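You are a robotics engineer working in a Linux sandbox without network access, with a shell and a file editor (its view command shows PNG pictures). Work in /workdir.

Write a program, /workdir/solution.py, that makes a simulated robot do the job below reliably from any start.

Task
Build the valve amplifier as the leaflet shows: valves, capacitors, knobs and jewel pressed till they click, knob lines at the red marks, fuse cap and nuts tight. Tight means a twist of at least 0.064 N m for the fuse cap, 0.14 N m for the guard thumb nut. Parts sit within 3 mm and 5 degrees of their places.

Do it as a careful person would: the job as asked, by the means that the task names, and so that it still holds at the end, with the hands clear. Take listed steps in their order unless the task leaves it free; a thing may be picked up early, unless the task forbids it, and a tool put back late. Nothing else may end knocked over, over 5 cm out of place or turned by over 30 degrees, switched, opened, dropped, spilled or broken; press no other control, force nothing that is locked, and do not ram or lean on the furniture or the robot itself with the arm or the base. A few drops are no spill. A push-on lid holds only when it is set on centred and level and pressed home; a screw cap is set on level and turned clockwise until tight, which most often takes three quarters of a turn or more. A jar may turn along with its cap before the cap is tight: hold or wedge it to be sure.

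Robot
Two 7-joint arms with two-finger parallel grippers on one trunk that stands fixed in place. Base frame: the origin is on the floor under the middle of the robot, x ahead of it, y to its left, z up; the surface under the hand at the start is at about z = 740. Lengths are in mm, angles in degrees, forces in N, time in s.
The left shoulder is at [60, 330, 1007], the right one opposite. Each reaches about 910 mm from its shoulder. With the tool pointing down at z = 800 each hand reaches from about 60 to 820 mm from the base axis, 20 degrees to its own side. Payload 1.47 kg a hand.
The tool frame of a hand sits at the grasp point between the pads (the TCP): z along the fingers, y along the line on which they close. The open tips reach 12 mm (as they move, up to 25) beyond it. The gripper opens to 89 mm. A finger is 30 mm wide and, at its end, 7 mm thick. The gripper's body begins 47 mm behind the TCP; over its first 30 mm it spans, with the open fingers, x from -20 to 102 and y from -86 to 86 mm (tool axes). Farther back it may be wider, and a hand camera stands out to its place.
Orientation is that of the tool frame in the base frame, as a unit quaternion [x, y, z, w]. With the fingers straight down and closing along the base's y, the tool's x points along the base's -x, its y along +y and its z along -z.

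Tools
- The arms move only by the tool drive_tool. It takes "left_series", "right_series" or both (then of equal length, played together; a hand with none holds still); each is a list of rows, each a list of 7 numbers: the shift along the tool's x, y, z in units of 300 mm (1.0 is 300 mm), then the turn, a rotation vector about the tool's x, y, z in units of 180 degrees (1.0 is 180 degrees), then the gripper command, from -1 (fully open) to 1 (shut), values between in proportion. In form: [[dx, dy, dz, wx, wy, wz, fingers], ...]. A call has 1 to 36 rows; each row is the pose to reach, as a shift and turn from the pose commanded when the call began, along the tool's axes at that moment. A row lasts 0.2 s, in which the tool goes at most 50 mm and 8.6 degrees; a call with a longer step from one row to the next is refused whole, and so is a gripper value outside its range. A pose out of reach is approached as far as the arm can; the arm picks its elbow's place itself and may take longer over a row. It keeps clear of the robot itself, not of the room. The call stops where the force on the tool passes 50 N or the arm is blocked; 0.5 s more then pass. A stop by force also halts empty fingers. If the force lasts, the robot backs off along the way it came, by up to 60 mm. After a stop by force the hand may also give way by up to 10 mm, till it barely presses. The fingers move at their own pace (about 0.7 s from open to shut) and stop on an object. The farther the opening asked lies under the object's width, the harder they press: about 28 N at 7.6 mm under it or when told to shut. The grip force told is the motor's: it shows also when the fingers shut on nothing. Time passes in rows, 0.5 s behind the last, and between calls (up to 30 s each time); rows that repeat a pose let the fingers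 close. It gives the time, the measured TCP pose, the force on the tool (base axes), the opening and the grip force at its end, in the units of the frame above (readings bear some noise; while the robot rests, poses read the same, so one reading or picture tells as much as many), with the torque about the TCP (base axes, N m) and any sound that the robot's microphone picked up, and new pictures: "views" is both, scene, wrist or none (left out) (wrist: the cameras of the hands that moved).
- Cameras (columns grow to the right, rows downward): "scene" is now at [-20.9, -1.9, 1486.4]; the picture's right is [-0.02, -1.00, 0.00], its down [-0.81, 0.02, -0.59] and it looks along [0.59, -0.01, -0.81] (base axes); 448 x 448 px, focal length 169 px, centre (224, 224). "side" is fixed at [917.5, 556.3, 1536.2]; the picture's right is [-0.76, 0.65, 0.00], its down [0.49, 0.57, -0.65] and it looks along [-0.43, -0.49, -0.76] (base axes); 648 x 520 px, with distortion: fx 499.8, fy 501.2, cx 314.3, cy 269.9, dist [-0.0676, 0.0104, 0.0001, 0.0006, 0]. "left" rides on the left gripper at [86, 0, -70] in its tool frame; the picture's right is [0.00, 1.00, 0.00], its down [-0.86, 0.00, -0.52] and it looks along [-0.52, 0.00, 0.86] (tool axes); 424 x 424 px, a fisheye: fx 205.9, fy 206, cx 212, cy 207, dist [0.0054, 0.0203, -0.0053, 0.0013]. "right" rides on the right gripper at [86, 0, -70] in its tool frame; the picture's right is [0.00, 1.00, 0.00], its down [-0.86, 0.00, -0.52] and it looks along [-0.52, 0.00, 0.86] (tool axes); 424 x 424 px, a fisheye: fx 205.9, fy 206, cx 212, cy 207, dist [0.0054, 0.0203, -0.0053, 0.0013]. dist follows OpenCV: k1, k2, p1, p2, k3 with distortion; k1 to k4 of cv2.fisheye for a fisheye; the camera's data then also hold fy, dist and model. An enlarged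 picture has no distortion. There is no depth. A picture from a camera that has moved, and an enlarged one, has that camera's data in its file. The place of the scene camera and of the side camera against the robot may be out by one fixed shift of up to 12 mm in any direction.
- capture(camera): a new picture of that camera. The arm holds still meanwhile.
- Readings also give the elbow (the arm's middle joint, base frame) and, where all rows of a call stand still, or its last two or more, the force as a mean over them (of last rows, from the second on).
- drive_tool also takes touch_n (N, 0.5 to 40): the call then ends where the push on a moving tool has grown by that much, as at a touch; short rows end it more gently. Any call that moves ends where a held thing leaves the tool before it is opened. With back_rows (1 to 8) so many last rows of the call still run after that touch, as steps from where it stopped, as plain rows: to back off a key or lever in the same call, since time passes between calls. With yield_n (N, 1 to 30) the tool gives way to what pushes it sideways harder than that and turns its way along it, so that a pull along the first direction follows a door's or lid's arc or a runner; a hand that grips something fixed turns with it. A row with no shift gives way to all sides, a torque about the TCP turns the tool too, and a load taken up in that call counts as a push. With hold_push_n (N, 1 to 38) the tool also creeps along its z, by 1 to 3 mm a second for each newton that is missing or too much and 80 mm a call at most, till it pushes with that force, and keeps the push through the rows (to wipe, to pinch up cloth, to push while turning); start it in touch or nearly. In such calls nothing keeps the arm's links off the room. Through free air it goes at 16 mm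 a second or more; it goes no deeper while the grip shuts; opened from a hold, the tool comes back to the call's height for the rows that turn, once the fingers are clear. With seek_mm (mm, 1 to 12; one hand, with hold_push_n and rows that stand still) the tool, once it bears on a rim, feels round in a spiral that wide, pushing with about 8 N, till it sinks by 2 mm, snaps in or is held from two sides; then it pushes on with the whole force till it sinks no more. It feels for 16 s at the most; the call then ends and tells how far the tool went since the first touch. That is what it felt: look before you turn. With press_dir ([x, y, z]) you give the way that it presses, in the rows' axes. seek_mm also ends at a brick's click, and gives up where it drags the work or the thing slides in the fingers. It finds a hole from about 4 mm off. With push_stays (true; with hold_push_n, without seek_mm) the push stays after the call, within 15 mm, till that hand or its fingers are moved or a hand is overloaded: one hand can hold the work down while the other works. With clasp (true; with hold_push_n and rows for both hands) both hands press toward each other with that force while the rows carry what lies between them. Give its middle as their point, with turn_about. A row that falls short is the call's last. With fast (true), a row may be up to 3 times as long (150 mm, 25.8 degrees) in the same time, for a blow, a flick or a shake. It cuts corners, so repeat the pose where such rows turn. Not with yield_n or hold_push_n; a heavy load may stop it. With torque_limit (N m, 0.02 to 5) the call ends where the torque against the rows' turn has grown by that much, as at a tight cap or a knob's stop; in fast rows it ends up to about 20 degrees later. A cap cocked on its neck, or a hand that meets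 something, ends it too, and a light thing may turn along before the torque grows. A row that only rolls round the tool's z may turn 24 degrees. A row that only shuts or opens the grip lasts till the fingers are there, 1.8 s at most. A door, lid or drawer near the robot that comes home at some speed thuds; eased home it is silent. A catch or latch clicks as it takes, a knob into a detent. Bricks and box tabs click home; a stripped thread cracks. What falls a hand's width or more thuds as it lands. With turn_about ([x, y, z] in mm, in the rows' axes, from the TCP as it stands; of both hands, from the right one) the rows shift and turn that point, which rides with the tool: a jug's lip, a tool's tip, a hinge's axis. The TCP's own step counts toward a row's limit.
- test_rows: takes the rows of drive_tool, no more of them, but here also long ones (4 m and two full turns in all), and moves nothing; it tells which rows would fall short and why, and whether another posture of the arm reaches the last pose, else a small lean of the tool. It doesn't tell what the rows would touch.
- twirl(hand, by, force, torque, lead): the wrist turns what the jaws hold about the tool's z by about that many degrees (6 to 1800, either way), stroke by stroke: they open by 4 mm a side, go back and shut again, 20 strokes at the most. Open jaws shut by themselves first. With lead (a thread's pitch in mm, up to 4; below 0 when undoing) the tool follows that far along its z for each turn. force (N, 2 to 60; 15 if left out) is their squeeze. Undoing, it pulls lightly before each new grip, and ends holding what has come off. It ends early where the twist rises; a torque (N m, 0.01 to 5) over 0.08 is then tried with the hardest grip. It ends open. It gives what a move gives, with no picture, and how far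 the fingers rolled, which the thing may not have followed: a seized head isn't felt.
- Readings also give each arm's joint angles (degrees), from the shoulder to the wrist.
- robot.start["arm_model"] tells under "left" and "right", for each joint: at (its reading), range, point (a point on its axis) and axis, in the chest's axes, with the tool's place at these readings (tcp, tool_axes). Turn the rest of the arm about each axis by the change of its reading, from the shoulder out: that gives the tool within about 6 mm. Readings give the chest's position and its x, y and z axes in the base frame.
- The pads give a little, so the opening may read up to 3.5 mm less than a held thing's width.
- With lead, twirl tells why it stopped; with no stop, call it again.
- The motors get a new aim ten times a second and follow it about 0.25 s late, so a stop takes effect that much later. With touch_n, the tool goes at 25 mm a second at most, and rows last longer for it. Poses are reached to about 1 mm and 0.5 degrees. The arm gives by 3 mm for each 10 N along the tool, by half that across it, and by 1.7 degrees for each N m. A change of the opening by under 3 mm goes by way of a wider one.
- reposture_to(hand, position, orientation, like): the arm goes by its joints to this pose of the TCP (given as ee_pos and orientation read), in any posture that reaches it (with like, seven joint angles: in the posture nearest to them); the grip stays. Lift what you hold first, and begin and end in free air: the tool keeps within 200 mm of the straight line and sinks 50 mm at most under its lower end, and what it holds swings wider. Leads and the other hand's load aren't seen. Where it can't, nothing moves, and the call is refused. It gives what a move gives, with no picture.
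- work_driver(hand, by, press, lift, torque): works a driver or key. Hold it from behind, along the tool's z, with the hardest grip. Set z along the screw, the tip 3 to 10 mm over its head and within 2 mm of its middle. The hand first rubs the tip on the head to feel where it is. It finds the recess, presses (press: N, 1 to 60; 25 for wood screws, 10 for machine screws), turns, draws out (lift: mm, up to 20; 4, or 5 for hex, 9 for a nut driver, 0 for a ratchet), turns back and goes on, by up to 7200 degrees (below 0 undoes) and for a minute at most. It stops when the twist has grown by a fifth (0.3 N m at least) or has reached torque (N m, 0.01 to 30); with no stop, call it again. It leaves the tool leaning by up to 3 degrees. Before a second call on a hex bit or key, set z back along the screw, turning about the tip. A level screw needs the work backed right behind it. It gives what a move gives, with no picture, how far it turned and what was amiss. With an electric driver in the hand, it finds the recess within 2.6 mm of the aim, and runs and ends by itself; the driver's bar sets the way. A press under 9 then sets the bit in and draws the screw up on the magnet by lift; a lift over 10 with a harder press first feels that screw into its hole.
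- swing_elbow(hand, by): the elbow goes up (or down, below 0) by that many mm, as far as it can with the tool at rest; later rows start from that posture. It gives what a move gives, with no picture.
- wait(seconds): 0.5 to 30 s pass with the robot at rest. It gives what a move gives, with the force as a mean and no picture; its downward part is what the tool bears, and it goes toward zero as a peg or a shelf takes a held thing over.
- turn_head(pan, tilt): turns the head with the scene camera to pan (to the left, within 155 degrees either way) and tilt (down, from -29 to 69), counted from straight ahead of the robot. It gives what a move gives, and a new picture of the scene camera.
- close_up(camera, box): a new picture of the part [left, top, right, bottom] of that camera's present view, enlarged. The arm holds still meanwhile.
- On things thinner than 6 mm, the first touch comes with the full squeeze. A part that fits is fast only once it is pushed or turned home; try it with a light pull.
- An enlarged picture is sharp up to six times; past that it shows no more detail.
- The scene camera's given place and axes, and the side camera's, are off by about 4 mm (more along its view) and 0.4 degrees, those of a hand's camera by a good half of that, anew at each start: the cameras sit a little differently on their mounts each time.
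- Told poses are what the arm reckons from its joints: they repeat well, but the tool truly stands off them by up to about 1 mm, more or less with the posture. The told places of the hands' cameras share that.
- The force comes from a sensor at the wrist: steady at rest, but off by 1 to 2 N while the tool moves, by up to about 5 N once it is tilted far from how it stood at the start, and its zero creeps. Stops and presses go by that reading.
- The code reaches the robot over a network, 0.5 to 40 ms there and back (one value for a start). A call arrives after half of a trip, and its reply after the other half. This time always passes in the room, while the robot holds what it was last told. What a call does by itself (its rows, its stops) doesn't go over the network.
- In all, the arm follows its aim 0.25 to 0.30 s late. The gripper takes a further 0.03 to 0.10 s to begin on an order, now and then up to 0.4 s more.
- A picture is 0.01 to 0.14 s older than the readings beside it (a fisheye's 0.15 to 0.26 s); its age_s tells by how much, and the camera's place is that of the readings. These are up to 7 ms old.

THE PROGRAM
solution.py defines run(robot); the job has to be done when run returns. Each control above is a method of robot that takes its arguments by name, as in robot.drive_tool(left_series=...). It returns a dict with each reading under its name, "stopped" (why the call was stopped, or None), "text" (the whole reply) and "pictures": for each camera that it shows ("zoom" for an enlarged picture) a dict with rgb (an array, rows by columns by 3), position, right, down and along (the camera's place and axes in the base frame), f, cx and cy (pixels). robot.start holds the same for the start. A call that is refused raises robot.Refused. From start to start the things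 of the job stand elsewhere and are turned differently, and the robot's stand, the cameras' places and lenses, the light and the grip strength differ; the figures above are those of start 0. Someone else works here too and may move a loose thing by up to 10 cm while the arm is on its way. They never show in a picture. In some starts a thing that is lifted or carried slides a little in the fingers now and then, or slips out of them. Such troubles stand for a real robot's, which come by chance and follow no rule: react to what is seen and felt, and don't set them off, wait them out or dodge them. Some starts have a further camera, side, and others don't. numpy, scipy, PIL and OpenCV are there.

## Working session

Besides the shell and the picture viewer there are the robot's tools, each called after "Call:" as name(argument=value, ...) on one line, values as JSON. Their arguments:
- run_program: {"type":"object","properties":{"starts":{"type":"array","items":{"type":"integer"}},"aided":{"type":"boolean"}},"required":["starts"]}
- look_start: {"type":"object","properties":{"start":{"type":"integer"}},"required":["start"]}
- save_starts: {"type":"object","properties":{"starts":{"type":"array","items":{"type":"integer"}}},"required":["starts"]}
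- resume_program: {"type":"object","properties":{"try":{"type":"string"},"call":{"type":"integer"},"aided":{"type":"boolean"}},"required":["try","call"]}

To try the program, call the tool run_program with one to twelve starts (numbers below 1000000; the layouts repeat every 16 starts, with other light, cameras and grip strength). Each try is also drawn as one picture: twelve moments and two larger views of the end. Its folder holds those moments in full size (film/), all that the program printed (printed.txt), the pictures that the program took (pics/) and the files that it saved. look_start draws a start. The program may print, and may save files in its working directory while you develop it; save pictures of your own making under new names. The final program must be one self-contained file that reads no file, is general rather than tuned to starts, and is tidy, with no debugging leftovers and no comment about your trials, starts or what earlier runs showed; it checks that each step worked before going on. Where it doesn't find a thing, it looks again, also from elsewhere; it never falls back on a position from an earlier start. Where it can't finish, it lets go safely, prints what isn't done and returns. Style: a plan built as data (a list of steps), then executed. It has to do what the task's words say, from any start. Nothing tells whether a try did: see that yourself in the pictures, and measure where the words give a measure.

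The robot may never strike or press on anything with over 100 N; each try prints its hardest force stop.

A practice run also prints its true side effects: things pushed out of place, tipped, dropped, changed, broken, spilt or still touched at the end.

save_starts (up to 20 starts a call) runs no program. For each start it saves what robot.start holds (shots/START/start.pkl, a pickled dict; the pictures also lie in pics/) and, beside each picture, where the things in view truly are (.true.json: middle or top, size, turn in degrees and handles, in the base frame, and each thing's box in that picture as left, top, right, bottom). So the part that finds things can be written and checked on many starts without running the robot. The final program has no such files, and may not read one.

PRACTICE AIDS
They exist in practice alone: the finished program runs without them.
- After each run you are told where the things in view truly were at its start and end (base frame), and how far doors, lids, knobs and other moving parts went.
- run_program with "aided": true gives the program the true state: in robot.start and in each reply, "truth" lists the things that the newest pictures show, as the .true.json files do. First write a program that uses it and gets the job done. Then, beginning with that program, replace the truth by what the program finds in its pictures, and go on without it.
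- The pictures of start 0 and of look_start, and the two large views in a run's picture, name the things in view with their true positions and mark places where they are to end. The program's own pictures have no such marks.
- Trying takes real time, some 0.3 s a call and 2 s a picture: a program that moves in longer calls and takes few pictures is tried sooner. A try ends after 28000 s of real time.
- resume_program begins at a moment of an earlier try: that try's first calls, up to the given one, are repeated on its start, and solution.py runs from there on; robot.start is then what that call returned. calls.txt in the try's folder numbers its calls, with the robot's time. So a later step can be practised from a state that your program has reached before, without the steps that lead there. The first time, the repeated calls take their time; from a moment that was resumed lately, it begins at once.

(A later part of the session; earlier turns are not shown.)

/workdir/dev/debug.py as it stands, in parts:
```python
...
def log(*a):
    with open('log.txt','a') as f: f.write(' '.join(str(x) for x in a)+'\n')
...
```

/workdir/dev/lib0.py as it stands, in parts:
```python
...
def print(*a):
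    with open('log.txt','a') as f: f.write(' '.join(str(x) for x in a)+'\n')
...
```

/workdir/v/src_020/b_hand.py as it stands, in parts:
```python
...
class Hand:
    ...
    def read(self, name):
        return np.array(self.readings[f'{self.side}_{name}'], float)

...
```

Call:
run_program(starts=[38,39,40,41,42,43,44,45], aided=true)

```text
start 38: the program ran to its end; ended at 1794 s after 1051 calls; force stops 0; side effects: none; picture: runs/021_start38/film.png
truly, at the start (base frame, mm): amplifier chassis middle [557.0, -34.0, 815.0], turned -67.0 degrees; guard plate middle [700.0, 285.0, 757.0], turned -90.0 degrees; transformer cover middle [612.0, 360.0, 771.0], turned -90.0 degrees; spacer sleeve middle [620.0, 260.0, 788.0], turned -90.0 degrees; spacer sleeve middle [620.0, 200.0, 788.0], turned -90.0 degrees; fuse cap middle [406.0, 341.0, 751.0], turned 54.0 degrees; guard thumb nut middle [659.0, 470.0, 747.0], turned -84.0 degrees; guard thumb nut middle [520.0, 355.0, 753.0], turned -72.0 degrees; large valve middle [737.0, -172.0, 776.0], turned 40.0 degrees; small valve middle [600.0, -244.0, 773.0], turned 112.0 degrees; capacitor middle [640.0, -395.0, 773.0], turned -94.0 degrees; pointer knob middle [551.0, -233.0, 755.0], turned -169.0 degrees; large valve middle [783.0, -310.0, 755.0], turned -66.0 degrees; small valve middle [642.0, -346.0, 773.0], turned -91.0 degrees; capacitor middle [765.0, -404.0, 767.0], turned -164.0 degrees; pointer knob middle [550.0, -297.0, 755.0], turned 79.0 degrees
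truly, at the end (base frame, mm): amplifier chassis middle [507.0, -32.0, 815.0], turned -65.0 degrees; guard plate middle [496.0, -38.0, 876.0], turned -65.0 degrees; transformer cover middle [561.0, -7.0, 814.0], turned 115.0 degrees; spacer sleeve middle [448.0, 64.0, 831.0], turned 160.0 degrees; spacer sleeve middle [544.0, -139.0, 831.0], turned -93.0 degrees; fuse cap middle [487.0, -152.0, 814.0], turned -51.0 degrees; guard thumb nut middle [544.0, -138.0, 885.0], turned 136.0 degrees; guard thumb nut middle [448.0, 64.0, 885.0], turned -38.0 degrees; large valve middle [486.0, -18.0, 826.0], turned -65.0 degrees; small valve middle [468.0, 20.0, 817.0], turned -66.0 degrees; capacitor middle [528.0, 64.0, 818.0], turned -69.0 degrees; pointer knob middle [459.0, -93.0, 800.0], turned -65.0 degrees; large valve middle [505.0, -57.0, 826.0], turned -65.0 degrees; small valve middle [523.0, -95.0, 817.0], turned -65.0 degrees; capacitor middle [595.0, -77.0, 818.0], turned -19.0 degrees; pointer knob middle [429.0, -30.0, 800.0], turned -66.0 degrees

start 39: the program ran to its end; ended at 2195 s after 1392 calls; force stops 0; side effects: none; picture: runs/021_start39/film.png
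truly, at the start (base frame, mm): amplifier chassis middle [559.0, -42.0, 815.0], turned 179.0 degrees; guard plate middle [769.0, 286.0, 757.0], turned -90.0 degrees; transformer cover middle [471.0, 172.0, 765.0], turned 132.0 degrees; fuse middle [611.0, 201.0, 762.0], turned -90.0 degrees; spacer sleeve middle [689.0, 261.0, 788.0], turned -90.0 degrees; spacer sleeve middle [689.0, 201.0, 788.0], turned -90.0 degrees; fuse cap middle [496.0, 281.0, 751.0], turned 75.0 degrees; guard thumb nut middle [441.0, 405.0, 747.0], turned 37.0 degrees; guard thumb nut middle [518.0, 346.0, 747.0], turned -155.0 degrees; large valve middle [800.0, -129.0, 776.0], turned 9.0 degrees; small valve middle [700.0, -198.0, 767.0], turned -20.0 degrees; capacitor middle [659.0, -435.0, 773.0], turned 67.0 degrees; pointer knob middle [627.0, -194.0, 749.0], turned 146.0 degrees; large valve middle [755.0, -345.0, 782.0], turned -126.0 degrees; small valve middle [684.0, -352.0, 773.0], turned -31.0 degrees; capacitor middle [843.0, -403.0, 752.0], turned 95.0 degrees
truly, at the end (base frame, mm): amplifier chassis middle [530.0, -41.0, 815.0], turned 176.0 degrees; guard plate middle [532.0, -28.0, 876.0], turned -5.0 degrees; transformer cover middle [525.0, -100.0, 814.0], turned -4.0 degrees; fuse middle [436.0, 36.0, 805.0], turned 152.0 degrees; spacer sleeve middle [643.0, -38.0, 831.0], turned -125.0 degrees; spacer sleeve middle [420.0, -20.0, 831.0], turned -72.0 degrees; fuse cap middle [436.0, 37.0, 814.0], turned -14.0 degrees; guard thumb nut middle [643.0, -37.0, 885.0], turned 5.0 degrees; guard thumb nut middle [420.0, -20.0, 885.0], turned 128.0 degrees; large valve middle [510.0, -25.0, 825.0], turned 176.0 degrees; small valve middle [468.0, -22.0, 817.0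], turned 176.0 degrees; capacitor middle [604.0, -106.0, 818.0], turned 18.0 degrees; pointer knob middle [501.0, 32.0, 800.0], turned 177.0 degrees; large valve middle [553.0, -29.0, 825.0], turned 176.0 degrees; small valve middle [595.0, -32.0, 817.0], turned 174.0 degrees; capacitor middle [448.0, -94.0, 818.0], turned 45.0 degrees
starting over: the large valve does not go home
starting over: the knob slipped out of the fingers

start 40: the program ran to its end; ended at 1587 s after 968 calls; force stops 0; side effects: none; picture: runs/021_start40/film.png
truly, at the start (base frame, mm): amplifier chassis middle [495.0, 30.0, 815.0], turned -161.0 degrees; guard plate middle [700.0, 335.0, 757.0], turned -90.0 degrees; transformer cover middle [612.0, 381.0, 771.0], turned 166.0 degrees; fuse middle [542.0, 250.0, 762.0], turned -90.0 degrees; spacer sleeve middle [620.0, 310.0, 788.0], turned -90.0 degrees; spacer sleeve middle [620.0, 250.0, 788.0], turned -90.0 degrees; fuse cap middle [400.0, 268.0, 751.0], turned 1.0 degrees; guard thumb nut middle [330.0, 369.0, 747.0], turned -51.0 degrees; guard thumb nut middle [482.0, 328.0, 747.0], turned 118.0 degrees; large valve middle [767.0, -288.0, 776.0], turned -28.0 degrees; small valve middle [621.0, -181.0, 773.0], turned 59.0 degrees; capacitor middle [579.0, -329.0, 773.0], turned 36.0 degrees; pointer knob middle [536.0, -192.0, 755.0], turned -149.0 degrees; large valve middle [691.0, -279.0, 782.0], turned -130.0 degrees; small valve middle [630.0, -304.0, 773.0], turned -71.0 degrees; capacitor middle [725.0, -362.0, 773.0], turned -74.0 degrees
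truly, at the end (base frame, mm): amplifier chassis middle [495.0, 31.0, 815.0], turned -161.0 degrees; guard plate middle [491.0, 42.0, 876.0], turned 18.0 degrees; transformer cover middle [515.0, -26.0, 814.0], turned 19.0 degrees; fuse middle [378.0, 65.0, 805.0], turned 108.0 degrees; spacer sleeve middle [597.0, 78.0, 831.0], turned -151.0 degrees; spacer sleeve middle [385.0, 7.0, 831.0], turned -161.0 degrees; fuse cap middle [378.0, 65.0, 814.0], turned -48.0 degrees; guard thumb nut middle [597.0, 78.0, 885.0], turned -136.0 degrees; guard thumb nut middle [385.0, 6.0, 885.0], turned 54.0 degrees; large valve middle [469.0, 37.0, 825.0], turned -160.0 degrees; small valve middle [551.0, 65.0, 817.0], turned -163.0 degrees; capacitor middle [588.0, -1.0, 819.0], turned 56.0 degrees; pointer knob middle [506.0, 108.0, 800.0], turned -161.0 degrees; large valve middle [512.0, 50.0, 826.0], turned -159.0 degrees; small valve middle [430.0, 23.0, 817.0], turned -159.0 degrees; capacitor middle [440.0, -51.0, 819.0], turned -145.0 degrees

start 41: the program ran to its end; ended at 1842 s after 1175 calls; force stops 0; side effects: none; picture: runs/021_start41/film.png
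truly, at the start (base frame, mm): amplifier chassis middle [425.0, -34.0, 815.0], turned -135.0 degrees; guard plate middle [650.0, 285.0, 757.0], turned -90.0 degrees; transformer cover middle [663.0, 93.0, 765.0], turned 83.0 degrees; fuse middle [492.0, 200.0, 762.0], turned -90.0 degrees; spacer sleeve middle [570.0, 260.0, 788.0], turned -90.0 degrees; spacer sleeve middle [570.0, 200.0, 788.0], turned -90.0 degrees; fuse cap middle [466.0, 299.0, 757.0], turned 17.0 degrees; guard thumb nut middle [452.0, 475.0, 747.0], turned -143.0 degrees; guard thumb nut middle [357.0, 335.0, 747.0], turned 158.0 degrees; large valve middle [686.0, -134.0, 776.0], turned -112.0 degrees; small valve middle [588.0, -238.0, 773.0], turned 62.0 degrees; capacitor middle [593.0, -427.0, 773.0], turned 26.0 degrees; pointer knob middle [534.0, -246.0, 755.0], turned -68.0 degrees; large valve middle [793.0, -341.0, 776.0], turned -36.0 degrees; small valve middle [590.0, -351.0, 773.0], turned -105.0 degrees; capacitor middle [775.0, -431.0, 767.0], turned -55.0 degrees
truly, at the end (base frame, mm): amplifier chassis middle [425.0, -33.0, 815.0], turned -135.0 degrees; guard plate middle [416.0, -25.0, 876.0], turned 45.0 degrees; transformer cover middle [467.0, -76.0, 814.0], turned 46.0 degrees; fuse middle [305.0, -55.0, 805.0], turned 150.0 degrees; spacer sleeve middle [496.0, 55.0, 831.0], turned 162.0 degrees; spacer sleeve middle [337.0, -104.0, 831.0], turned -89.0 degrees; fuse cap middle [304.0, -55.0, 814.0], turned -22.0 degrees; guard thumb nut middle [337.0, -104.0, 885.0], turned 41.0 degrees; guard thumb nut middle [495.0, 55.0, 885.0], turned 70.0 degrees; large valve middle [432.0, -10.0, 826.0], turned -137.0 degrees; small valve middle [459.0, 21.0, 818.0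], turned -138.0 degrees; capacitor middle [522.0, -20.0, 818.0], turned 127.0 degrees; pointer knob middle [350.0, -9.0, 800.0], turned -135.0 degrees; large valve middle [399.0, -39.0, 825.0], turned -135.0 degrees; small valve middle [370.0, -69.0, 816.0], turned -136.0 degrees; capacitor middle [412.0, -131.0, 818.0], turned -55.0 degrees
starting over: the guard plate does not go into its seat

start 42: the program ran to its end; ended at 1818 s after 1193 calls; force stops 0; side effects: none; picture: runs/021_start42/film.png
truly, at the start (base frame, mm): amplifier chassis middle [609.0, -10.0, 815.0], turned 163.0 degrees; guard plate middle [754.0, 316.0, 757.0], turned -87.0 degrees; transformer cover middle [668.0, 402.0, 771.0], turned -94.0 degrees; fuse middle [600.0, 224.0, 762.0], turned -87.0 degrees; spacer sleeve middle [675.0, 288.0, 788.0], turned -87.0 degrees; spacer sleeve middle [678.0, 228.0, 788.0], turned -87.0 degrees; fuse cap middle [572.0, 258.0, 757.0], turned -132.0 degrees; guard thumb nut middle [426.0, 356.0, 747.0], turned -30.0 degrees; guard thumb nut middle [465.0, 308.0, 747.0], turned 47.0 degrees; large valve middle [786.0, -178.0, 776.0], turned 97.0 degrees; small valve middle [651.0, -180.0, 767.0], turned 28.0 degrees; capacitor middle [633.0, -369.0, 773.0], turned 19.0 degrees; pointer knob middle [596.0, -264.0, 755.0], turned -70.0 degrees; large valve middle [879.0, -313.0, 776.0], turned 100.0 degrees; small valve middle [641.0, -309.0, 773.0], turned 137.0 degrees; capacitor middle [695.0, -444.0, 773.0], turned -145.0 degrees
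truly, at the end (base frame, mm): amplifier chassis middle [544.0, 6.0, 815.0], turned 153.0 degrees; guard plate middle [549.0, 17.0, 876.0], turned -27.0 degrees; transformer cover middle [517.0, -48.0, 814.0], turned -27.0 degrees; fuse middle [487.0, 114.0, 805.0], turned -25.0 degrees; spacer sleeve middle [649.0, -34.0, 831.0], turned -177.0 degrees; spacer sleeve middle [450.0, 69.0, 831.0], turned -86.0 degrees; fuse cap middle [487.0, 114.0, 814.0], turned 104.0 degrees; guard thumb nut middle [649.0, -34.0, 885.0], turned -65.0 degrees; guard thumb nut middle [465.0, 308.0, 747.0], turned 47.0 degrees; large valve middle [569.0, 8.0, 826.0], turned 154.0 degrees; small valve middle [493.0, 47.0, 817.0], turned 154.0 degrees; capacitor middle [586.0, -82.0, 819.0], turned -54.0 degrees; pointer knob middle [545.0, 85.0, 800.0], turned 152.0 degrees; large valve middle [530.0, 29.0, 825.0], turned 154.0 degrees; small valve middle [607.0, -10.0, 817.0], turned 151.0 degrees; capacitor middle [447.0, -11.0, 817.0], turned -172.0 degrees
starting over: the guard plate does not go home

    self.screw(hand, step.twist, transfer.width, level)
    ~~~~~~~~~~^^^^^^^^^^^^^^^^^^^^^^^^^^^^^^^^^^^^^^^^^
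  File "solution.py", line 1598, in screw
    raise Defeat(f'the {name} is on its thread but does not get tight')
<run_path>.Defeat: the thumb nut is on its thread but does not get tight

start 43: the program ran to its end; ended at 1843 s after 1175 calls; force stops 0; side effects: none; picture: runs/021_start43/film.png
truly, at the start (base frame, mm): amplifier chassis middle [668.0, 100.0, 815.0], turned 174.0 degrees; guard plate middle [848.0, 380.0, 757.0], turned -88.0 degrees; transformer cover middle [743.0, 459.0, 771.0], turned -115.0 degrees; fuse middle [694.0, 289.0, 762.0], turned -88.0 degrees; spacer sleeve middle [769.0, 352.0, 788.0], turned -88.0 degrees; spacer sleeve middle [771.0, 292.0, 788.0], turned -88.0 degrees; fuse cap middle [721.0, 317.0, 757.0], turned -85.0 degrees; guard thumb nut middle [559.0, 538.0, 747.0], turned -39.0 degrees; guard thumb nut middle [574.0, 484.0, 747.0], turned 41.0 degrees; large valve middle [829.0, -147.0, 782.0], turned -68.0 degrees; small valve middle [734.0, -118.0, 773.0], turned -122.0 degrees; capacitor middle [751.0, -265.0, 773.0], turned -48.0 degrees; pointer knob middle [663.0, -123.0, 755.0], turned -98.0 degrees; large valve middle [914.0, -163.0, 776.0], turned -180.0 degrees; small valve middle [753.0, -216.0, 773.0], turned -38.0 degrees; capacitor middle [838.0, -262.0, 773.0], turned -30.0 degrees
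truly, at the end (base frame, mm): amplifier chassis middle [565.0, 38.0, 815.0], turned 160.0 degrees; guard plate middle [569.0, 49.0, 876.0], turned -20.0 degrees; transformer cover middle [544.0, -19.0, 814.0], turned 161.0 degrees; fuse middle [495.0, 138.0, 805.0], turned -109.0 degrees; spacer sleeve middle [674.0, 11.0, 831.0], turned -108.0 degrees; spacer sleeve middle [464.0, 87.0, 831.0], turned -101.0 degrees; fuse cap middle [495.0, 138.0, 814.0], turned -161.0 degrees; guard thumb nut middle [674.0, 11.0, 885.0], turned -35.0 degrees; guard thumb nut middle [463.0, 87.0, 885.0], turned 77.0 degrees; large valve middle [589.0, 43.0, 826.0], turned 162.0 degrees; small valve middle [629.0, 28.0, 817.0], turned 161.0 degrees; capacitor middle [617.0, -45.0, 818.0], turned -111.0 degrees; pointer knob middle [556.0, 116.0, 800.0], turned 162.0 degrees; large valve middle [549.0, 59.0, 825.0], turned 159.0 degrees; small valve middle [509.0, 73.0, 817.0], turned 161.0 degrees; capacitor middle [471.0, 8.0, 818.0], turned -18.0 degrees

start 44: the program ran to its end; ended at 2177 s after 1313 calls; force stops 0; side effects: none; picture: runs/021_start44/film.png
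truly, at the start (base frame, mm): amplifier chassis middle [591.0, 1.0, 815.0], turned 158.0 degrees; guard plate middle [750.0, 335.0, 757.0], turned -90.0 degrees; transformer cover middle [662.0, 410.0, 771.0], turned -90.0 degrees; fuse middle [592.0, 250.0, 762.0], turned -90.0 degrees; spacer sleeve middle [670.0, 310.0, 788.0], turned -90.0 degrees; spacer sleeve middle [670.0, 250.0, 788.0], turned -90.0 degrees; fuse cap middle [531.0, 330.0, 751.0], turned -144.0 degrees; guard thumb nut middle [809.0, 501.0, 747.0], turned 142.0 degrees; guard thumb nut middle [605.0, 418.0, 753.0], turned 12.0 degrees; large valve middle [800.0, -125.0, 776.0], turned -35.0 degrees; small valve middle [629.0, -227.0, 773.0], turned 128.0 degrees; capacitor middle [690.0, -373.0, 758.0], turned -99.0 degrees; pointer knob middle [584.0, -237.0, 755.0], turned 7.0 degrees; large valve middle [819.0, -282.0, 754.0], turned -76.0 degrees; small valve middle [650.0, -280.0, 773.0], turned -36.0 degrees; capacitor middle [888.0, -336.0, 752.0], turned 76.0 degrees
truly, at the end (base frame, mm): amplifier chassis middle [534.0, 22.0, 815.0], turned 149.0 degrees; guard plate middle [541.0, 32.0, 876.0], turned -32.0 degrees; transformer cover middle [504.0, -29.0, 814.0], turned -31.0 degrees; fuse middle [485.0, 134.0, 805.0], turned -122.0 degrees; spacer sleeve middle [445.0, 90.0, 831.0], turned 171.0 degrees; spacer sleeve middle [636.0, -27.0, 831.0], turned 171.0 degrees; fuse cap middle [485.0, 134.0, 814.0], turned 136.0 degrees; guard thumb nut middle [445.0, 90.0, 885.0], turned 50.0 degrees; guard thumb nut middle [636.0, -26.0, 885.0], turned -16.0 degrees; large valve middle [560.0, 22.0, 826.0], turned 146.0 degrees; small valve middle [596.0, 0.0, 817.0], turned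 148.0 degrees; capacitor middle [570.0, -70.0, 818.0], turned 155.0 degrees; pointer knob middle [541.0, 100.0, 800.0], turned 148.0 degrees; large valve middle [522.0, 44.0, 825.0], turned 147.0 degrees; small valve middle [487.0, 67.0, 817.0], turned 150.0 degrees; capacitor middle [437.0, 11.0, 818.0], turned -110.0 degrees
starting over: the sleeve slipped out of the fingers

start 45: the program ran to its end; ended at 1778 s after 1067 calls; force stops 0; side effects: none; picture: runs/021_start45/film.png
truly, at the start (base frame, mm): amplifier chassis middle [627.0, 82.0, 815.0], turned -94.0 degrees; guard plate middle [756.0, 423.0, 757.0], turned -87.0 degrees; transformer cover middle [665.0, 469.0, 771.0], turned -70.0 degrees; fuse middle [603.0, 331.0, 762.0], turned -87.0 degrees; spacer sleeve middle [678.0, 394.0, 788.0], turned -87.0 degrees; spacer sleeve middle [681.0, 334.0, 788.0], turned -87.0 degrees; fuse cap middle [589.0, 441.0, 757.0], turned 43.0 degrees; guard thumb nut middle [385.0, 469.0, 747.0], turned 46.0 degrees; guard thumb nut middle [505.0, 476.0, 747.0], turned 67.0 degrees; large valve middle [830.0, -185.0, 776.0], turned -121.0 degrees; small valve middle [789.0, -33.0, 767.0], turned 135.0 degrees; capacitor middle [663.0, -285.0, 758.0], turned -33.0 degrees; pointer knob middle [596.0, -175.0, 755.0], turned -62.0 degrees; large valve middle [873.0, -245.0, 776.0], turned -35.0 degrees; small valve middle [644.0, -250.0, 773.0], turned -41.0 degrees; capacitor middle [843.0, -331.0, 767.0], turned -30.0 degrees
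truly, at the end (base frame, mm): amplifier chassis middle [513.0, 77.0, 815.0], turned -95.0 degrees; guard plate middle [501.0, 78.0, 876.0], turned -95.0 degrees; transformer cover middle [573.0, 72.0, 814.0], turned 86.0 degrees; fuse middle [435.0, -17.0, 805.0], turned -92.0 degrees; spacer sleeve middle [511.0, 190.0, 831.0], turned -153.0 degrees; spacer sleeve middle [492.0, -33.0, 831.0], turned -152.0 degrees; fuse cap middle [435.0, -17.0, 814.0], turned -46.0 degrees; guard thumb nut middle [510.0, 190.0, 885.0], turned 32.0 degrees; guard thumb nut middle [492.0, -33.0, 885.0], turned 23.0 degrees; large valve middle [502.0, 100.0, 825.0], turned -93.0 degrees; small valve middle [495.0, 14.0, 817.0], turned -97.0 degrees; capacitor middle [579.0, 150.0, 819.0], turned -17.0 degrees; pointer knob middle [441.0, 48.0, 800.0], turned -96.0 degrees; large valve middle [498.0, 56.0, 825.0], turned -94.0 degrees; small valve middle [505.0, 142.0, 817.0], turned -95.0 degrees; capacitor middle [567.0, -5.0, 818.0], turned 85.0 degrees
```

```bash
cd /workdir; f=runs/021_start42/log.txt; a=$(grep -n '^room' $f | sed -n 2p | cut -d: -f1); sed -n "$a,\$p" $f | grep '^twist' | awk '{printf "%s:%s ", $2, $3; if($2<-78) printf "(%s)\n",$4}' | cut -c1-260 | tail -14; python3 - <<'E'
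import pickle,glob,re
for d in sorted(glob.glob('/workdir/runs/02[01]_*')):
    L=open(d+'/log.txt').read().split('\n');out=[];cur=None
    for l in L:
        if l.startswith('room'): cur=[];out.append(cur)
        if l.startswith('twist'): w=l.split();cur.append((float(w[2]),float(w[-1])+float(w[1])))
    print(d[-7:],[(len(c),max(v for v,_ in c),next((int(t) for v,t in c if v>0.08),0),int(c[-1][1])) for c in out])
E
sed -n 1,5p runs/021_start42/calls.txt; grep -m3 -i 'force' runs/021_start42/calls.txt | cut -c1-300
```

```text
90:0.018 -80:0.008 (137.9)
90:0.018 -80:0.007 (137.7)
90:-0.003 -80:-0.004 (137.8)
90:-0.004 -80:-0.003 (138.5)
90:0.017 -80:0.007 (137.7)
90:0.007 -80:-0.023 (137.9)
90:-0.003 -80:-0.003 (137.8)
-30:-0.053 -28:0.057 -25:0.077 -22:0.097 -19:0.087 -16:0.067 -13:0.057 -10:0.037 -7:0.007 -4:0.057 0:0.077 2:0.097 5:0.087 6:-0.023 9:0.087 12:0.137 15:0.107 18:0.097 21:0.097 24:0.027 27:0.027 30:0.007 33:0.077 36:0.087 39:0.107 42:0.137 45:0.127 48:0.097 51:
-77:0.178 -74:0.118 -71:0.128 -68:0.108 -65:0.078 -62:0.058 -51:-0.082 -48:0.128 -45:0.108 -42:0.128 -39:0.118 -36:0.058 -33:0.078 -30:0.058 -27:0.048 -24:0.018 -21:0.058 -18:0.088 -15:0.128 -12:0.118 -9:0.128 -6:0.088 14:-0.032 17:0.108 20:0.128 23:0.138 26:0
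-78:0.108 -74:0.138 -72:0.158 -68:0.098 -65:0.098 -62:0.098 -59:0.068 -44:-0.032 -41:0.148 -38:0.138 -35:0.108 -32:0.078 -29:0.058 -26:0.068 -23:0.008 -20:0.008 -17:0.028 -14:0.088 -11:0.148 -8:0.158 -5:0.128 -2:0.078 19:-0.022 22:0.138 25:0.078 28:0.108 31:0.
-74:-0.102 -71:0.138 -69:0.178 -66:0.138 -63:0.128 -60:0.098 -57:0.078 -53:0.048 -51:0.028 -47:-0.012 -45:0.068 -42:0.078 -39:0.148 -36:0.138 -33:0.108 -30:0.098 -27:0.078 -11:-0.092 -9:0.158 -6:0.118 -3:0.158 0:0.108 3:0.068 6:0.068 10:0.038 13:0.028 15:0.038
-71:-0.112 -69:0.138 -66:0.188 -63:0.138 -60:0.128 -57:0.098 -54:0.088 -51:0.068 -48:0.038 -44:0.038 -42:0.058 -38:0.148 -36:0.128 -33:0.168 -29:0.118 -27:0.098 -24:0.068 -5:-0.022 -2:0.108 1:0.138 4:0.128 7:0.088 10:0.018 13:0.018 16:-0.002 19:0.058 22:0.128 
-77:0.058 -69:-0.072 -66:0.138 -63:0.138 -60:0.128 -57:0.098 -54:0.118 -51:0.048 -48:0.058 -45:0.018 -42:0.018 -39:0.118 -36:0.098 -33:0.158 -30:0.098 -27:0.108 -24:0.098 -21:0.058 -5:-0.012 -2:0.138 1:0.128 4:0.088 7:0.048 10:0.058 13:0.018 16:-0.002 19:0.018
-67:-0.102 -64:0.128 -61:0.148 -59:0.138 -55:0.128 -52:0.098 -49:0.038 -46:0.058 -43:0.028 -40:0.028 -37:0.088 -34:0.138 -32:0.158 -28:0.158 
start32 [(23, 0.153, 800, 815)]
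start33 [(21, 0.144, 802, 805), (163, 0.247, 2174, 2706), (103, 0.222, 2175, 2484)]
start34 [(19, 0.121, 796, 802), (196, 0.22, 2187, 2901), (84, 0.244, 2180, 2439)]
start35 [(20, 0.124, 801, 804)]
start36 []
start37 [(18, 0.123, 799, 802), (48, 0.227, 2176, 2236), (48, 0.23, 2176, 2254)]
start38 [(22, 0.149, 800, 806), (39, 0.194, 2199, 2202), (62, 0.198, 2194, 2270)]
start39 [(26, 0.148, 808, 826), (177, 0.211, 2201, 2760), (131, 0.222, 2203, 2617)]
start40 [(20, 0.145, 800, 803), (69, 0.22, 2186, 2314), (37, 0.195, 2183, 2198)]
start41 [(19, 0.151, 803, 806), (57, 0.19, 2184, 2349), (60, 0.197, 2190, 2343)]
start42 [(20, 0.139, 814, 814), (300, 0.188, 2188, 3202)]
start43 [(22, 0.15, 800, 809), (43, 0.192, 2181, 2215), (34, 0.196, 2182, 2191)]
start44 [(25, 0.132, 805, 820), (87, 0.194, 2178, 2384), (84, 0.19, 2195, 2377)]
start45 [(24, 0.148, 799, 813), (43, 0.202, 2178, 2225), (43, 0.191, 2184, 2232)]
1 3.4 s reposture_to
2 4.3 s drive_tool
3 7.4 s reposture_to
4 8.8 s drive_tool
5 8.8 s close_up
```

```bash
cd /workdir && for s in 41 42; do f=runs/021_start$s/log.txt; a=$(grep -n 'transfer guard plate' $f | head -1| cut -d: -f1); b=$(grep -n 'STATE 15' $f | head -1 | cut -d: -f1); echo == $s;  sed -n "$((a)),$((b))p" $f | grep -E '^chassis|INHAND|feel|entered|TROUBLE|after|confirm|transfer' | cut -c1-110 | sed -E 's/  +/ /g' ; done; f=runs/021_start42/log.txt; a=$(grep -n 'TROUBLE the guard' $f | head -1| cut -d: -f1);  sed -n "$((a-24)),$((a))p" $f | grep -E 'sink|aligned' | tr '\n' ';' | sed -E 's/  +/ /g'
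```

```text
== 41
transfer guard plate left True 3.7 lean 0 0 [415.42 -24.59 874. ]
confirm last guard plate [0.22 0.14 0.16] 0.0 support 0.74
chassis [0.11 0.3 0. ] -0.11 support 0.63
chassis [ 0.15 -0.24 -0. ] 0.0 support 0.43
 INHAND err [-4.96 0.07 0.35] tilt 0 0.2 yaw 
feel [ 0.17 -0.19 -0.48] [-1.4 1.6 6.8]
feel [-0.32 1.37 -0.88] [-1.1 1.3 6.8]
feel [-1.47 1.25 -0.58] [-0.6 -0.1 6.4]
feel [-1.83 0.51 -0.58] [-1.2 1.2 6.6]
feel [-1.18 1.39 -0.68] [-1. 1.2 7. ]
feel [ 0.31 0.55 -0.58] [-1.1 1.6 7. ]
feel [ 0.59 1.2 -0.58] [0.2 1.2 6.6]
feel [ 1.41 1.25 -0.68] [-1.2 1.7 6.9]
feel [ 1.69 1.1 -0.78] [-1.6 1.1 7.2]
feel [ 1.1 -0.48 -0.68] [-1.1 1.4 6.6]
feel [-0.82 0.03 -0.68] [-1. 1.6 7.1]
feel [-1.64 -0.05 -0.58] [-1.2 1.5 6.9]
feel [-0.72 -1.33 -0.58] [-1. 1. 6.4]
TROUBLE the guard plate does not go into its seat
confirm guard plate [-0.58 4.4 0.05] support 0.82 [649. 288.56 755.37]
transfer guard plate left True 3.8 lean 0 0 [415.54 -24.28 874. ]
confirm last guard plate [0.11 0.28 0.12] -0.0 support 0.77
chassis [-0.4 -0.94 0. ] -0.02 support 0.55
chassis [-0. 0.15 -0. ] 0.05 support 0.51
 INHAND err [0.44 0.44 3.79] tilt 1 0.2 yaw 
entered [ 0.64 -0.4 4.09]
after support 0.42 TRUTH [ -0.67 -11.43 136. ] foot 134.0 tilt 0 yaw 180
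== 42
transfer guard plate left True 4.1 lean 0 0 [549.06 16.17 874. ]
confirm last guard plate [0.31 0.55 0.15] -0.1 support 0.6
chassis [-0.71 -0.19 0. ] 0.01 support 0.54
chassis [ 0.21 0.42 -0. ] 0.01 support 0.44
 INHAND err [ 0.25 -0.58 -0.06] tilt 0 0.1 yaw 
entered [-0.08 0.01 8.53]
TROUBLE the guard plate does not go home
confirm guard plate [ 0.03 -1.38 0.03] support 0.79 [754.03 315.41 755.37]
transfer guard plate left True 4.1 lean 0 0 [548.34 15.98 874. ]
confirm last guard plate [0.23 0.77 0.12] -0.1 support 0.65
chassis [-0.03 -0.04 0. ] -0.02 support 0.52
chassis [ 0.04 0.34 -0. ] -0.01 support 0.41
 INHAND err [-0.52 -0.65 0.38] tilt 0 0.3 yaw 
entered [0.69 0.19 0.69]
after support 0.41 TRUTH [ -0.12 -13.26 136. ] foot 134.0 tilt 0 yaw -180
aligned [-0.4 0.44 2.33] [ 0.04 -0.29 -0.4 ]; sink 153.3 [ 0.2 -0.4 -0.3]; sink 151.6 [-0.4 -0.6 0. ]; sink 150.2 [ 0. -0.7 -0.1]; sink 149.2 [-0.1 -0.5 0.7]; sink 148.6 [ 0.6 -0.5 2.5]; sink 147.1 [-0.3 0.3 2.8]; sink 147.1 [-0.3 0.3 2.8]; sink 145.5 [ 0.1 -0.4 2.7]; sink 144.0 [0.5 0.9 3.7]; sink 142.5 [0.4 0. 2.4]; sink 142.5 [-1.2 -0.3 4.9];
```

```bash
cd /workdir && ls && wc -l src/*.py && cat src/a_geometry.py src/b_hand.py
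```

```text
__pycache__
build.py
dev
dv.sh
lg.sh
mk.sh
mont.py
pics
runs
shots
solution.py
src
start0
tools_dump.py
v
  106 src/a_geometry.py
  200 src/b_hand.py
   64 src/c_view.py
  188 src/d_shapes.py
  120 src/e_things.py
  123 src/f_search.py
  191 src/g_bench.py
  226 src/h_grasp.py
  433 src/i_work.py
   15 src/j_main.py
 1666 total
"""Builds the valve amplifier of the leaflet, part by part.

Lengths are in mm, angles in degrees, forces in N. Poses are 4 x 4 matrices in the base frame.
A part's own frame has its origin in the middle of its foot and z along its axis.
"""
import copy
import re
from contextlib import suppress
from dataclasses import dataclass
from functools import cache
from itertools import product

import cv2
import numpy as np
from scipy.linalg import block_diag
from scipy.spatial.transform import Rotation

TABLE = 740.0
UP = np.array([0.0, 0.0, 1.0])


class Trouble(Exception):
    """A step did not work, and may be tried anew."""


class Defeat(Exception):
    """The job cannot be finished."""


# ---------------------------------------------------------------- geometry

def wrap(angle):
    return (angle + 180.0) % 360.0 - 180.0


def unit(v):
    v = np.asarray(v, float)
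    return v / np.maximum(np.linalg.norm(v, axis=-1, keepdims=True), 1e-9)


def span(a, b):
    """The distance between points as seen from above."""
    return np.linalg.norm(np.subtract(a, b)[..., :2], axis=-1)


def bearing(v):
    return np.degrees(np.arctan2(v[1], v[0]))


def heading(angle):
    a = np.radians(angle)
    return np.stack([np.cos(a), np.sin(a), np.zeros_like(a, float)], -1)


def shift(x=0.0, y=0.0, z=0.0):
    pose = np.eye(4)
    pose[:3, 3] = x, y, z
    return pose


def turn(x=0.0, y=0.0, z=0.0):
    """The turn by this rotation vector."""
    pose = np.eye(4)
    pose[:3, :3] = cv2.Rodrigues(np.radians([x, y, z]))[0]
    return pose


def turn_of(pose):
    return Rotation.from_matrix(pose[:3, :3]).as_rotvec(degrees=True)


def inverse(pose):
    return np.linalg.inv(pose)


def angle_between(a, b):
    return np.linalg.norm(turn_of(inverse(a) @ b))


def apply(pose, points):
    return np.asarray(points, float) @ pose[:3, :3].T + pose[:3, 3]


def standing(x, y, z, yaw=0.0):
    return shift(x, y, z) @ turn(z=yaw)


def yaw_of(pose):
    """The bearing of a pose's x axis, also when it leans about its y axis."""
    y = pose[:3, 1]
    return bearing(np.cross(y, UP if pose[2, 2] > 0 else -UP))


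def tilt_of(pose):
    return np.degrees(np.arccos(np.clip(pose[2, 2], -1, 1)))


def corners(box):
    return np.array(list(product(box[0:2], box[2:4], box[4:6])), float)


def downward(place, yaw, lean=0.0):
    """A tool pose with the camera toward yaw and the fingers leant that way from straight down."""
    return shift(*place) @ turn(z=yaw) @ turn(x=180) @ turn(y=lean)


# ---------------------------------------------------------------- hands

OPEN = 89.0
CLEAR = TABLE + 200
CAMERA_MOUNT = shift(86, 0, -70) @ turn(y=-31.15) @ turn(z=90)
FISHEYE_F, FISHEYE_CENTRE, FISHEYE_K = 205.9, (212.0, 207.0), (0.0054, 0.0203, -0.0053, 0.0013)


def tip_reach(width):
    """How far the finger tips stand beyond the TCP at this opening."""
    return np.sqrt(55.0 ** 2 - (width / 2 - 9) ** 2) - 29.9


def gripper_boxes(width):
    """Fingers, knuckles, body and camera as boxes (x0, x1, y0, y1, z0, z1) in the tool frame."""
    tip, inner = tip_reach(width), width / 2
    finger = [(16, inner, inner + 7, tip - 10, tip), (16, inner, inner + 14, tip - 46, tip - 10),
              (14, inner, inner + 25, tip - 56, tip - 46), (10, inner, inner + 40, tip - 66, tip - 56),
              (8, inner, min(inner + 51, 86), tip - 95, tip - 66)]
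    boxes = [(-x, x, *sorted((s * y0, s * y1)), z0, z1) for x, y0, y1, z0, z1 in finger for s in (-1, 1)]
    return boxes + [(-23, 23, -52, 52, -80, -47), (-37, 37, -52, 52, -153, -80), (-60, -30, -22, 22, -120, -84),
                    (74, 110, -13, 13, -100, -66), (37, 80, -6, 6, -130, -90), (-45, 45, -45, 45, -200, -153)]


@cache
def gripper_corners(width):
    return np.concatenate([corners(box) for box in gripper_boxes(width)])


def camera_at(eye, yaw, lean):
    """The tool pose that puts the camera here."""
    pose = downward((0, 0, 0), yaw, lean)
    return shift(*(eye - apply(pose, CAMERA_MOUNT[:3, 3]))) @ pose


class Hand:
    """One arm with its gripper and camera. load is the part it holds, and grip that part's pose in the tool frame."""

    def __init__(self, robot, readings, side):
        self.robot, self.readings, self.side = robot, readings, side
        self.sign = 1 if side == 'left' else -1
        self.shoulder = np.array(robot.start['arm_model'][side]['point'][0]) + robot.start['chest position']
        self.camera = CAMERA_MOUNT.copy()
        self.opening = OPEN
        self.load = self.grip = None
        self.sounds = []

    def read(self, name):
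        return np.array(self.readings[f'{self.side}_{name}'], float)

    @property
    def pose(self):
        pose = shift(*self.read('ee_pos'))
        pose[:3, :3] = Rotation.from_quat(self.read('orientation')).as_matrix()
        return pose

    @property
    def width(self):
        return float(self.read('grip_width'))

    @property
    def force(self):
        return self.read('contact_force')

    @property
    def clicked(self):
        """Whether a part has clicked home, and not come off again, since the sounds were cleared."""
        heard = [word for line in self.sounds for word in re.findall('snap|pop', line)]
        return heard[-1:] == ['snap']

    @property
    def twist(self):
        """The torque on the tool against a clockwise turn."""
        return self.read('moment')[2]

    @property
    def dropped(self):
        return bool(self.load) and self.width < 0.5 * self.load.kind.shape.size[1]

    @property
    def held(self):
        """The pose of the load."""
        return self.pose @ self.grip

    def call(self, control, **arguments):
        reply = getattr(self.robot, control)(**arguments)
        self.readings.update(reply)
        self.sounds += [line for line in reply['text'].splitlines() if line.startswith('heard')]
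        log_call(self, control, arguments, reply)
        if self.dropped:
            raise Trouble(f'the {self.load.kind.name} slipped out of the fingers')
        return reply

    def wrist(self, pose):
        """Where the wrist's centre lies at this tool pose."""
        axis = pose[:3, 2]
        flange = pose[:3, 3] - 247 * axis
        out = flange - self.shoulder
        return flange - 76 * unit(out - axis * (out @ axis))

    def spare_reach(self, pose):
        return 648.5 - np.linalg.norm(self.wrist(pose) - self.shoulder)

    def roll(self, pose):
        """About what the last joint reads at this tool pose, counted counterclockwise from above."""
        axis = pose[:3, 2]
        out = pose[:3, 3] - 247 * axis - self.wrist(pose)
        return np.degrees(np.arctan2(-np.cross(out, pose[:3, 0]) @ axis, out @ pose[:3, 0]))

    def drive(self, steps, **options):
        """Plays poses given in the tool's frame. Tells why it stopped, if it did."""
        fingers = float(1 - 2 * np.clip(self.opening, 0, OPEN) / OPEN)
        rows = [[*(step[:3, 3] / 300).tolist(), *(turn_of(step) / 180).tolist(), fingers] for step in steps]
        return self.call('drive_tool', **{self.side + '_series': rows}, **options)['stopped']

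    def move(self, goal, step=40.0, rest=0, **options):
        """Goes along a straight line. Tells why it stopped, if it did."""
        way = inverse(self.pose) @ goal
        count = int(max(np.linalg.norm(way[:3, 3]) / step, np.linalg.norm(turn_of(way)) / 7.5)) + 1
        count = min(count, 36 - rest)
        steps = [shift(*way[:3, 3] * k / count) @ turn(*turn_of(way) * k / count) for k in range(1, count + 1)]
        return self.drive(steps + [way] * rest, **options)

    def go(self, goal, step=40.0, rest=0, **options):
        """Goes along a straight line through free air."""
        if self.move(goal, step, rest, **options) and np.linalg.norm((goal - self.pose)[:3, 3]) > 3:
            raise Trouble(f'the {self.side} hand was stopped on its way')

    def nudge(self, way, step=10.0, rest=0, **options):
        """Shifts the tool's aim by this much in the base frame, also while the tool bears on something."""
        return self.move(shift(*way) @ self.pose, step, rest, **options)

    def spin(self, angle, step, rest=0, **options):
        """Rolls the tool clockwise round its axis, by less than half a turn. Tells why it stopped, if it did."""
        count = int(abs(angle) / step) + 1
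        return self.drive([turn(z=angle * min(k / count, 1)) for k in range(1, count + rest + 1)], **options)

    def set_opening(self, opening):
        self.opening = opening
        self.drive([np.eye(4)] * 2)

    def drawn_in(self, pose):
        """This pose, shifted toward the shoulder till the arm reaches it."""
        inward = heading(bearing(self.shoulder - pose[:3, 3]))
        poses = (shift(*inward * k) @ pose for k in range(0, 400, 3))
        return next((near for near in poses if self.spare_reach(near) > 8), pose)

    def headroom(self, pose):
        """How far this pose is to be lifted for the gripper and its load to pass over all that is on the table."""
        lowest = apply(pose, gripper_corners(20))[:, 2].min()
        if self.load:
            lowest = min(lowest, apply(pose @ self.grip, self.load.kind.shape.surface())[:, 2].min())
        return max(CLEAR - lowest, 0)

    def above(self, pose):
        return self.drawn_in(shift(z=self.headroom(pose)) @ pose)

    def rise(self):
        """Goes straight up, or as nearly so as the arm's reach allows."""
        pose = self.pose
        if (lift := self.headroom(pose)) > 8:
            heights = np.linspace(0, lift, int(lift / 25) + 2)[1:]
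            self.drive([inverse(pose) @ self.drawn_in(shift(z=z) @ pose) for z in heights])

    def reposture(self, goal):
        """Goes to a pose by the joints, with the elbow up. Tells whether the arm found a way there."""
        swing = -self.sign * bearing(self.wrist(goal) - self.shoulder)
        try:
            self.call('reposture_to', hand=self.side, position=goal[:3, 3].tolist(),
                      orientation=Rotation.from_matrix(goal[:3, :3]).as_quat().tolist(),
                      like=[float(swing), 0, 0, 100, 0, 90, float(self.sign * self.roll(goal))])
        except self.robot.Refused:
            log('REFUSED', goal[:3, 3])
            return False
        return True

    def travel(self, goal):
        """Goes to the place above a pose, by way of the height where nothing is in the way."""
        goal = self.above(goal)
        self.rise()
        way = inverse(self.pose) @ goal
        far = np.linalg.norm(way[:3, 3]) > 120 or np.linalg.norm(turn_of(way)) > 35
        if (far or abs(self.roll(goal) - self.roll(self.pose)) > 90) and not self.reposture(goal):
            self.go(self.above(downward(self.pose[:3, 3], yaw_of(self.pose))))
            self.reposture(self.above(downward(goal[:3, 3], yaw_of(goal))))
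        self.go(goal, rest=1)

    def picture(self, middle, radius):
        """An enlarged picture of the ball of this radius round a point."""
        pose = self.pose
        ray = apply(inverse(pose @ self.camera), middle)
        off_axis = np.arccos(ray[2] / np.linalg.norm(ray))
        bent = off_axis * (1 + sum(k * off_axis ** (2 * n + 2) for n, k in enumerate(FISHEYE_K)))
        half = np.clip(FISHEYE_F * np.arctan(radius / np.linalg.norm(ray)), 35, 150)
        centre = np.clip(FISHEYE_CENTRE + FISHEYE_F * bent * unit(ray[:2]), half, 424 - half)
        reply = self.robot.close_up(camera=self.side, box=[round(v) for v in (*(centre - half), *(centre + half))])
        log_picture(self, reply, pose)
        return View(self, reply['pictures']['zoom'], pose, self.width)
```

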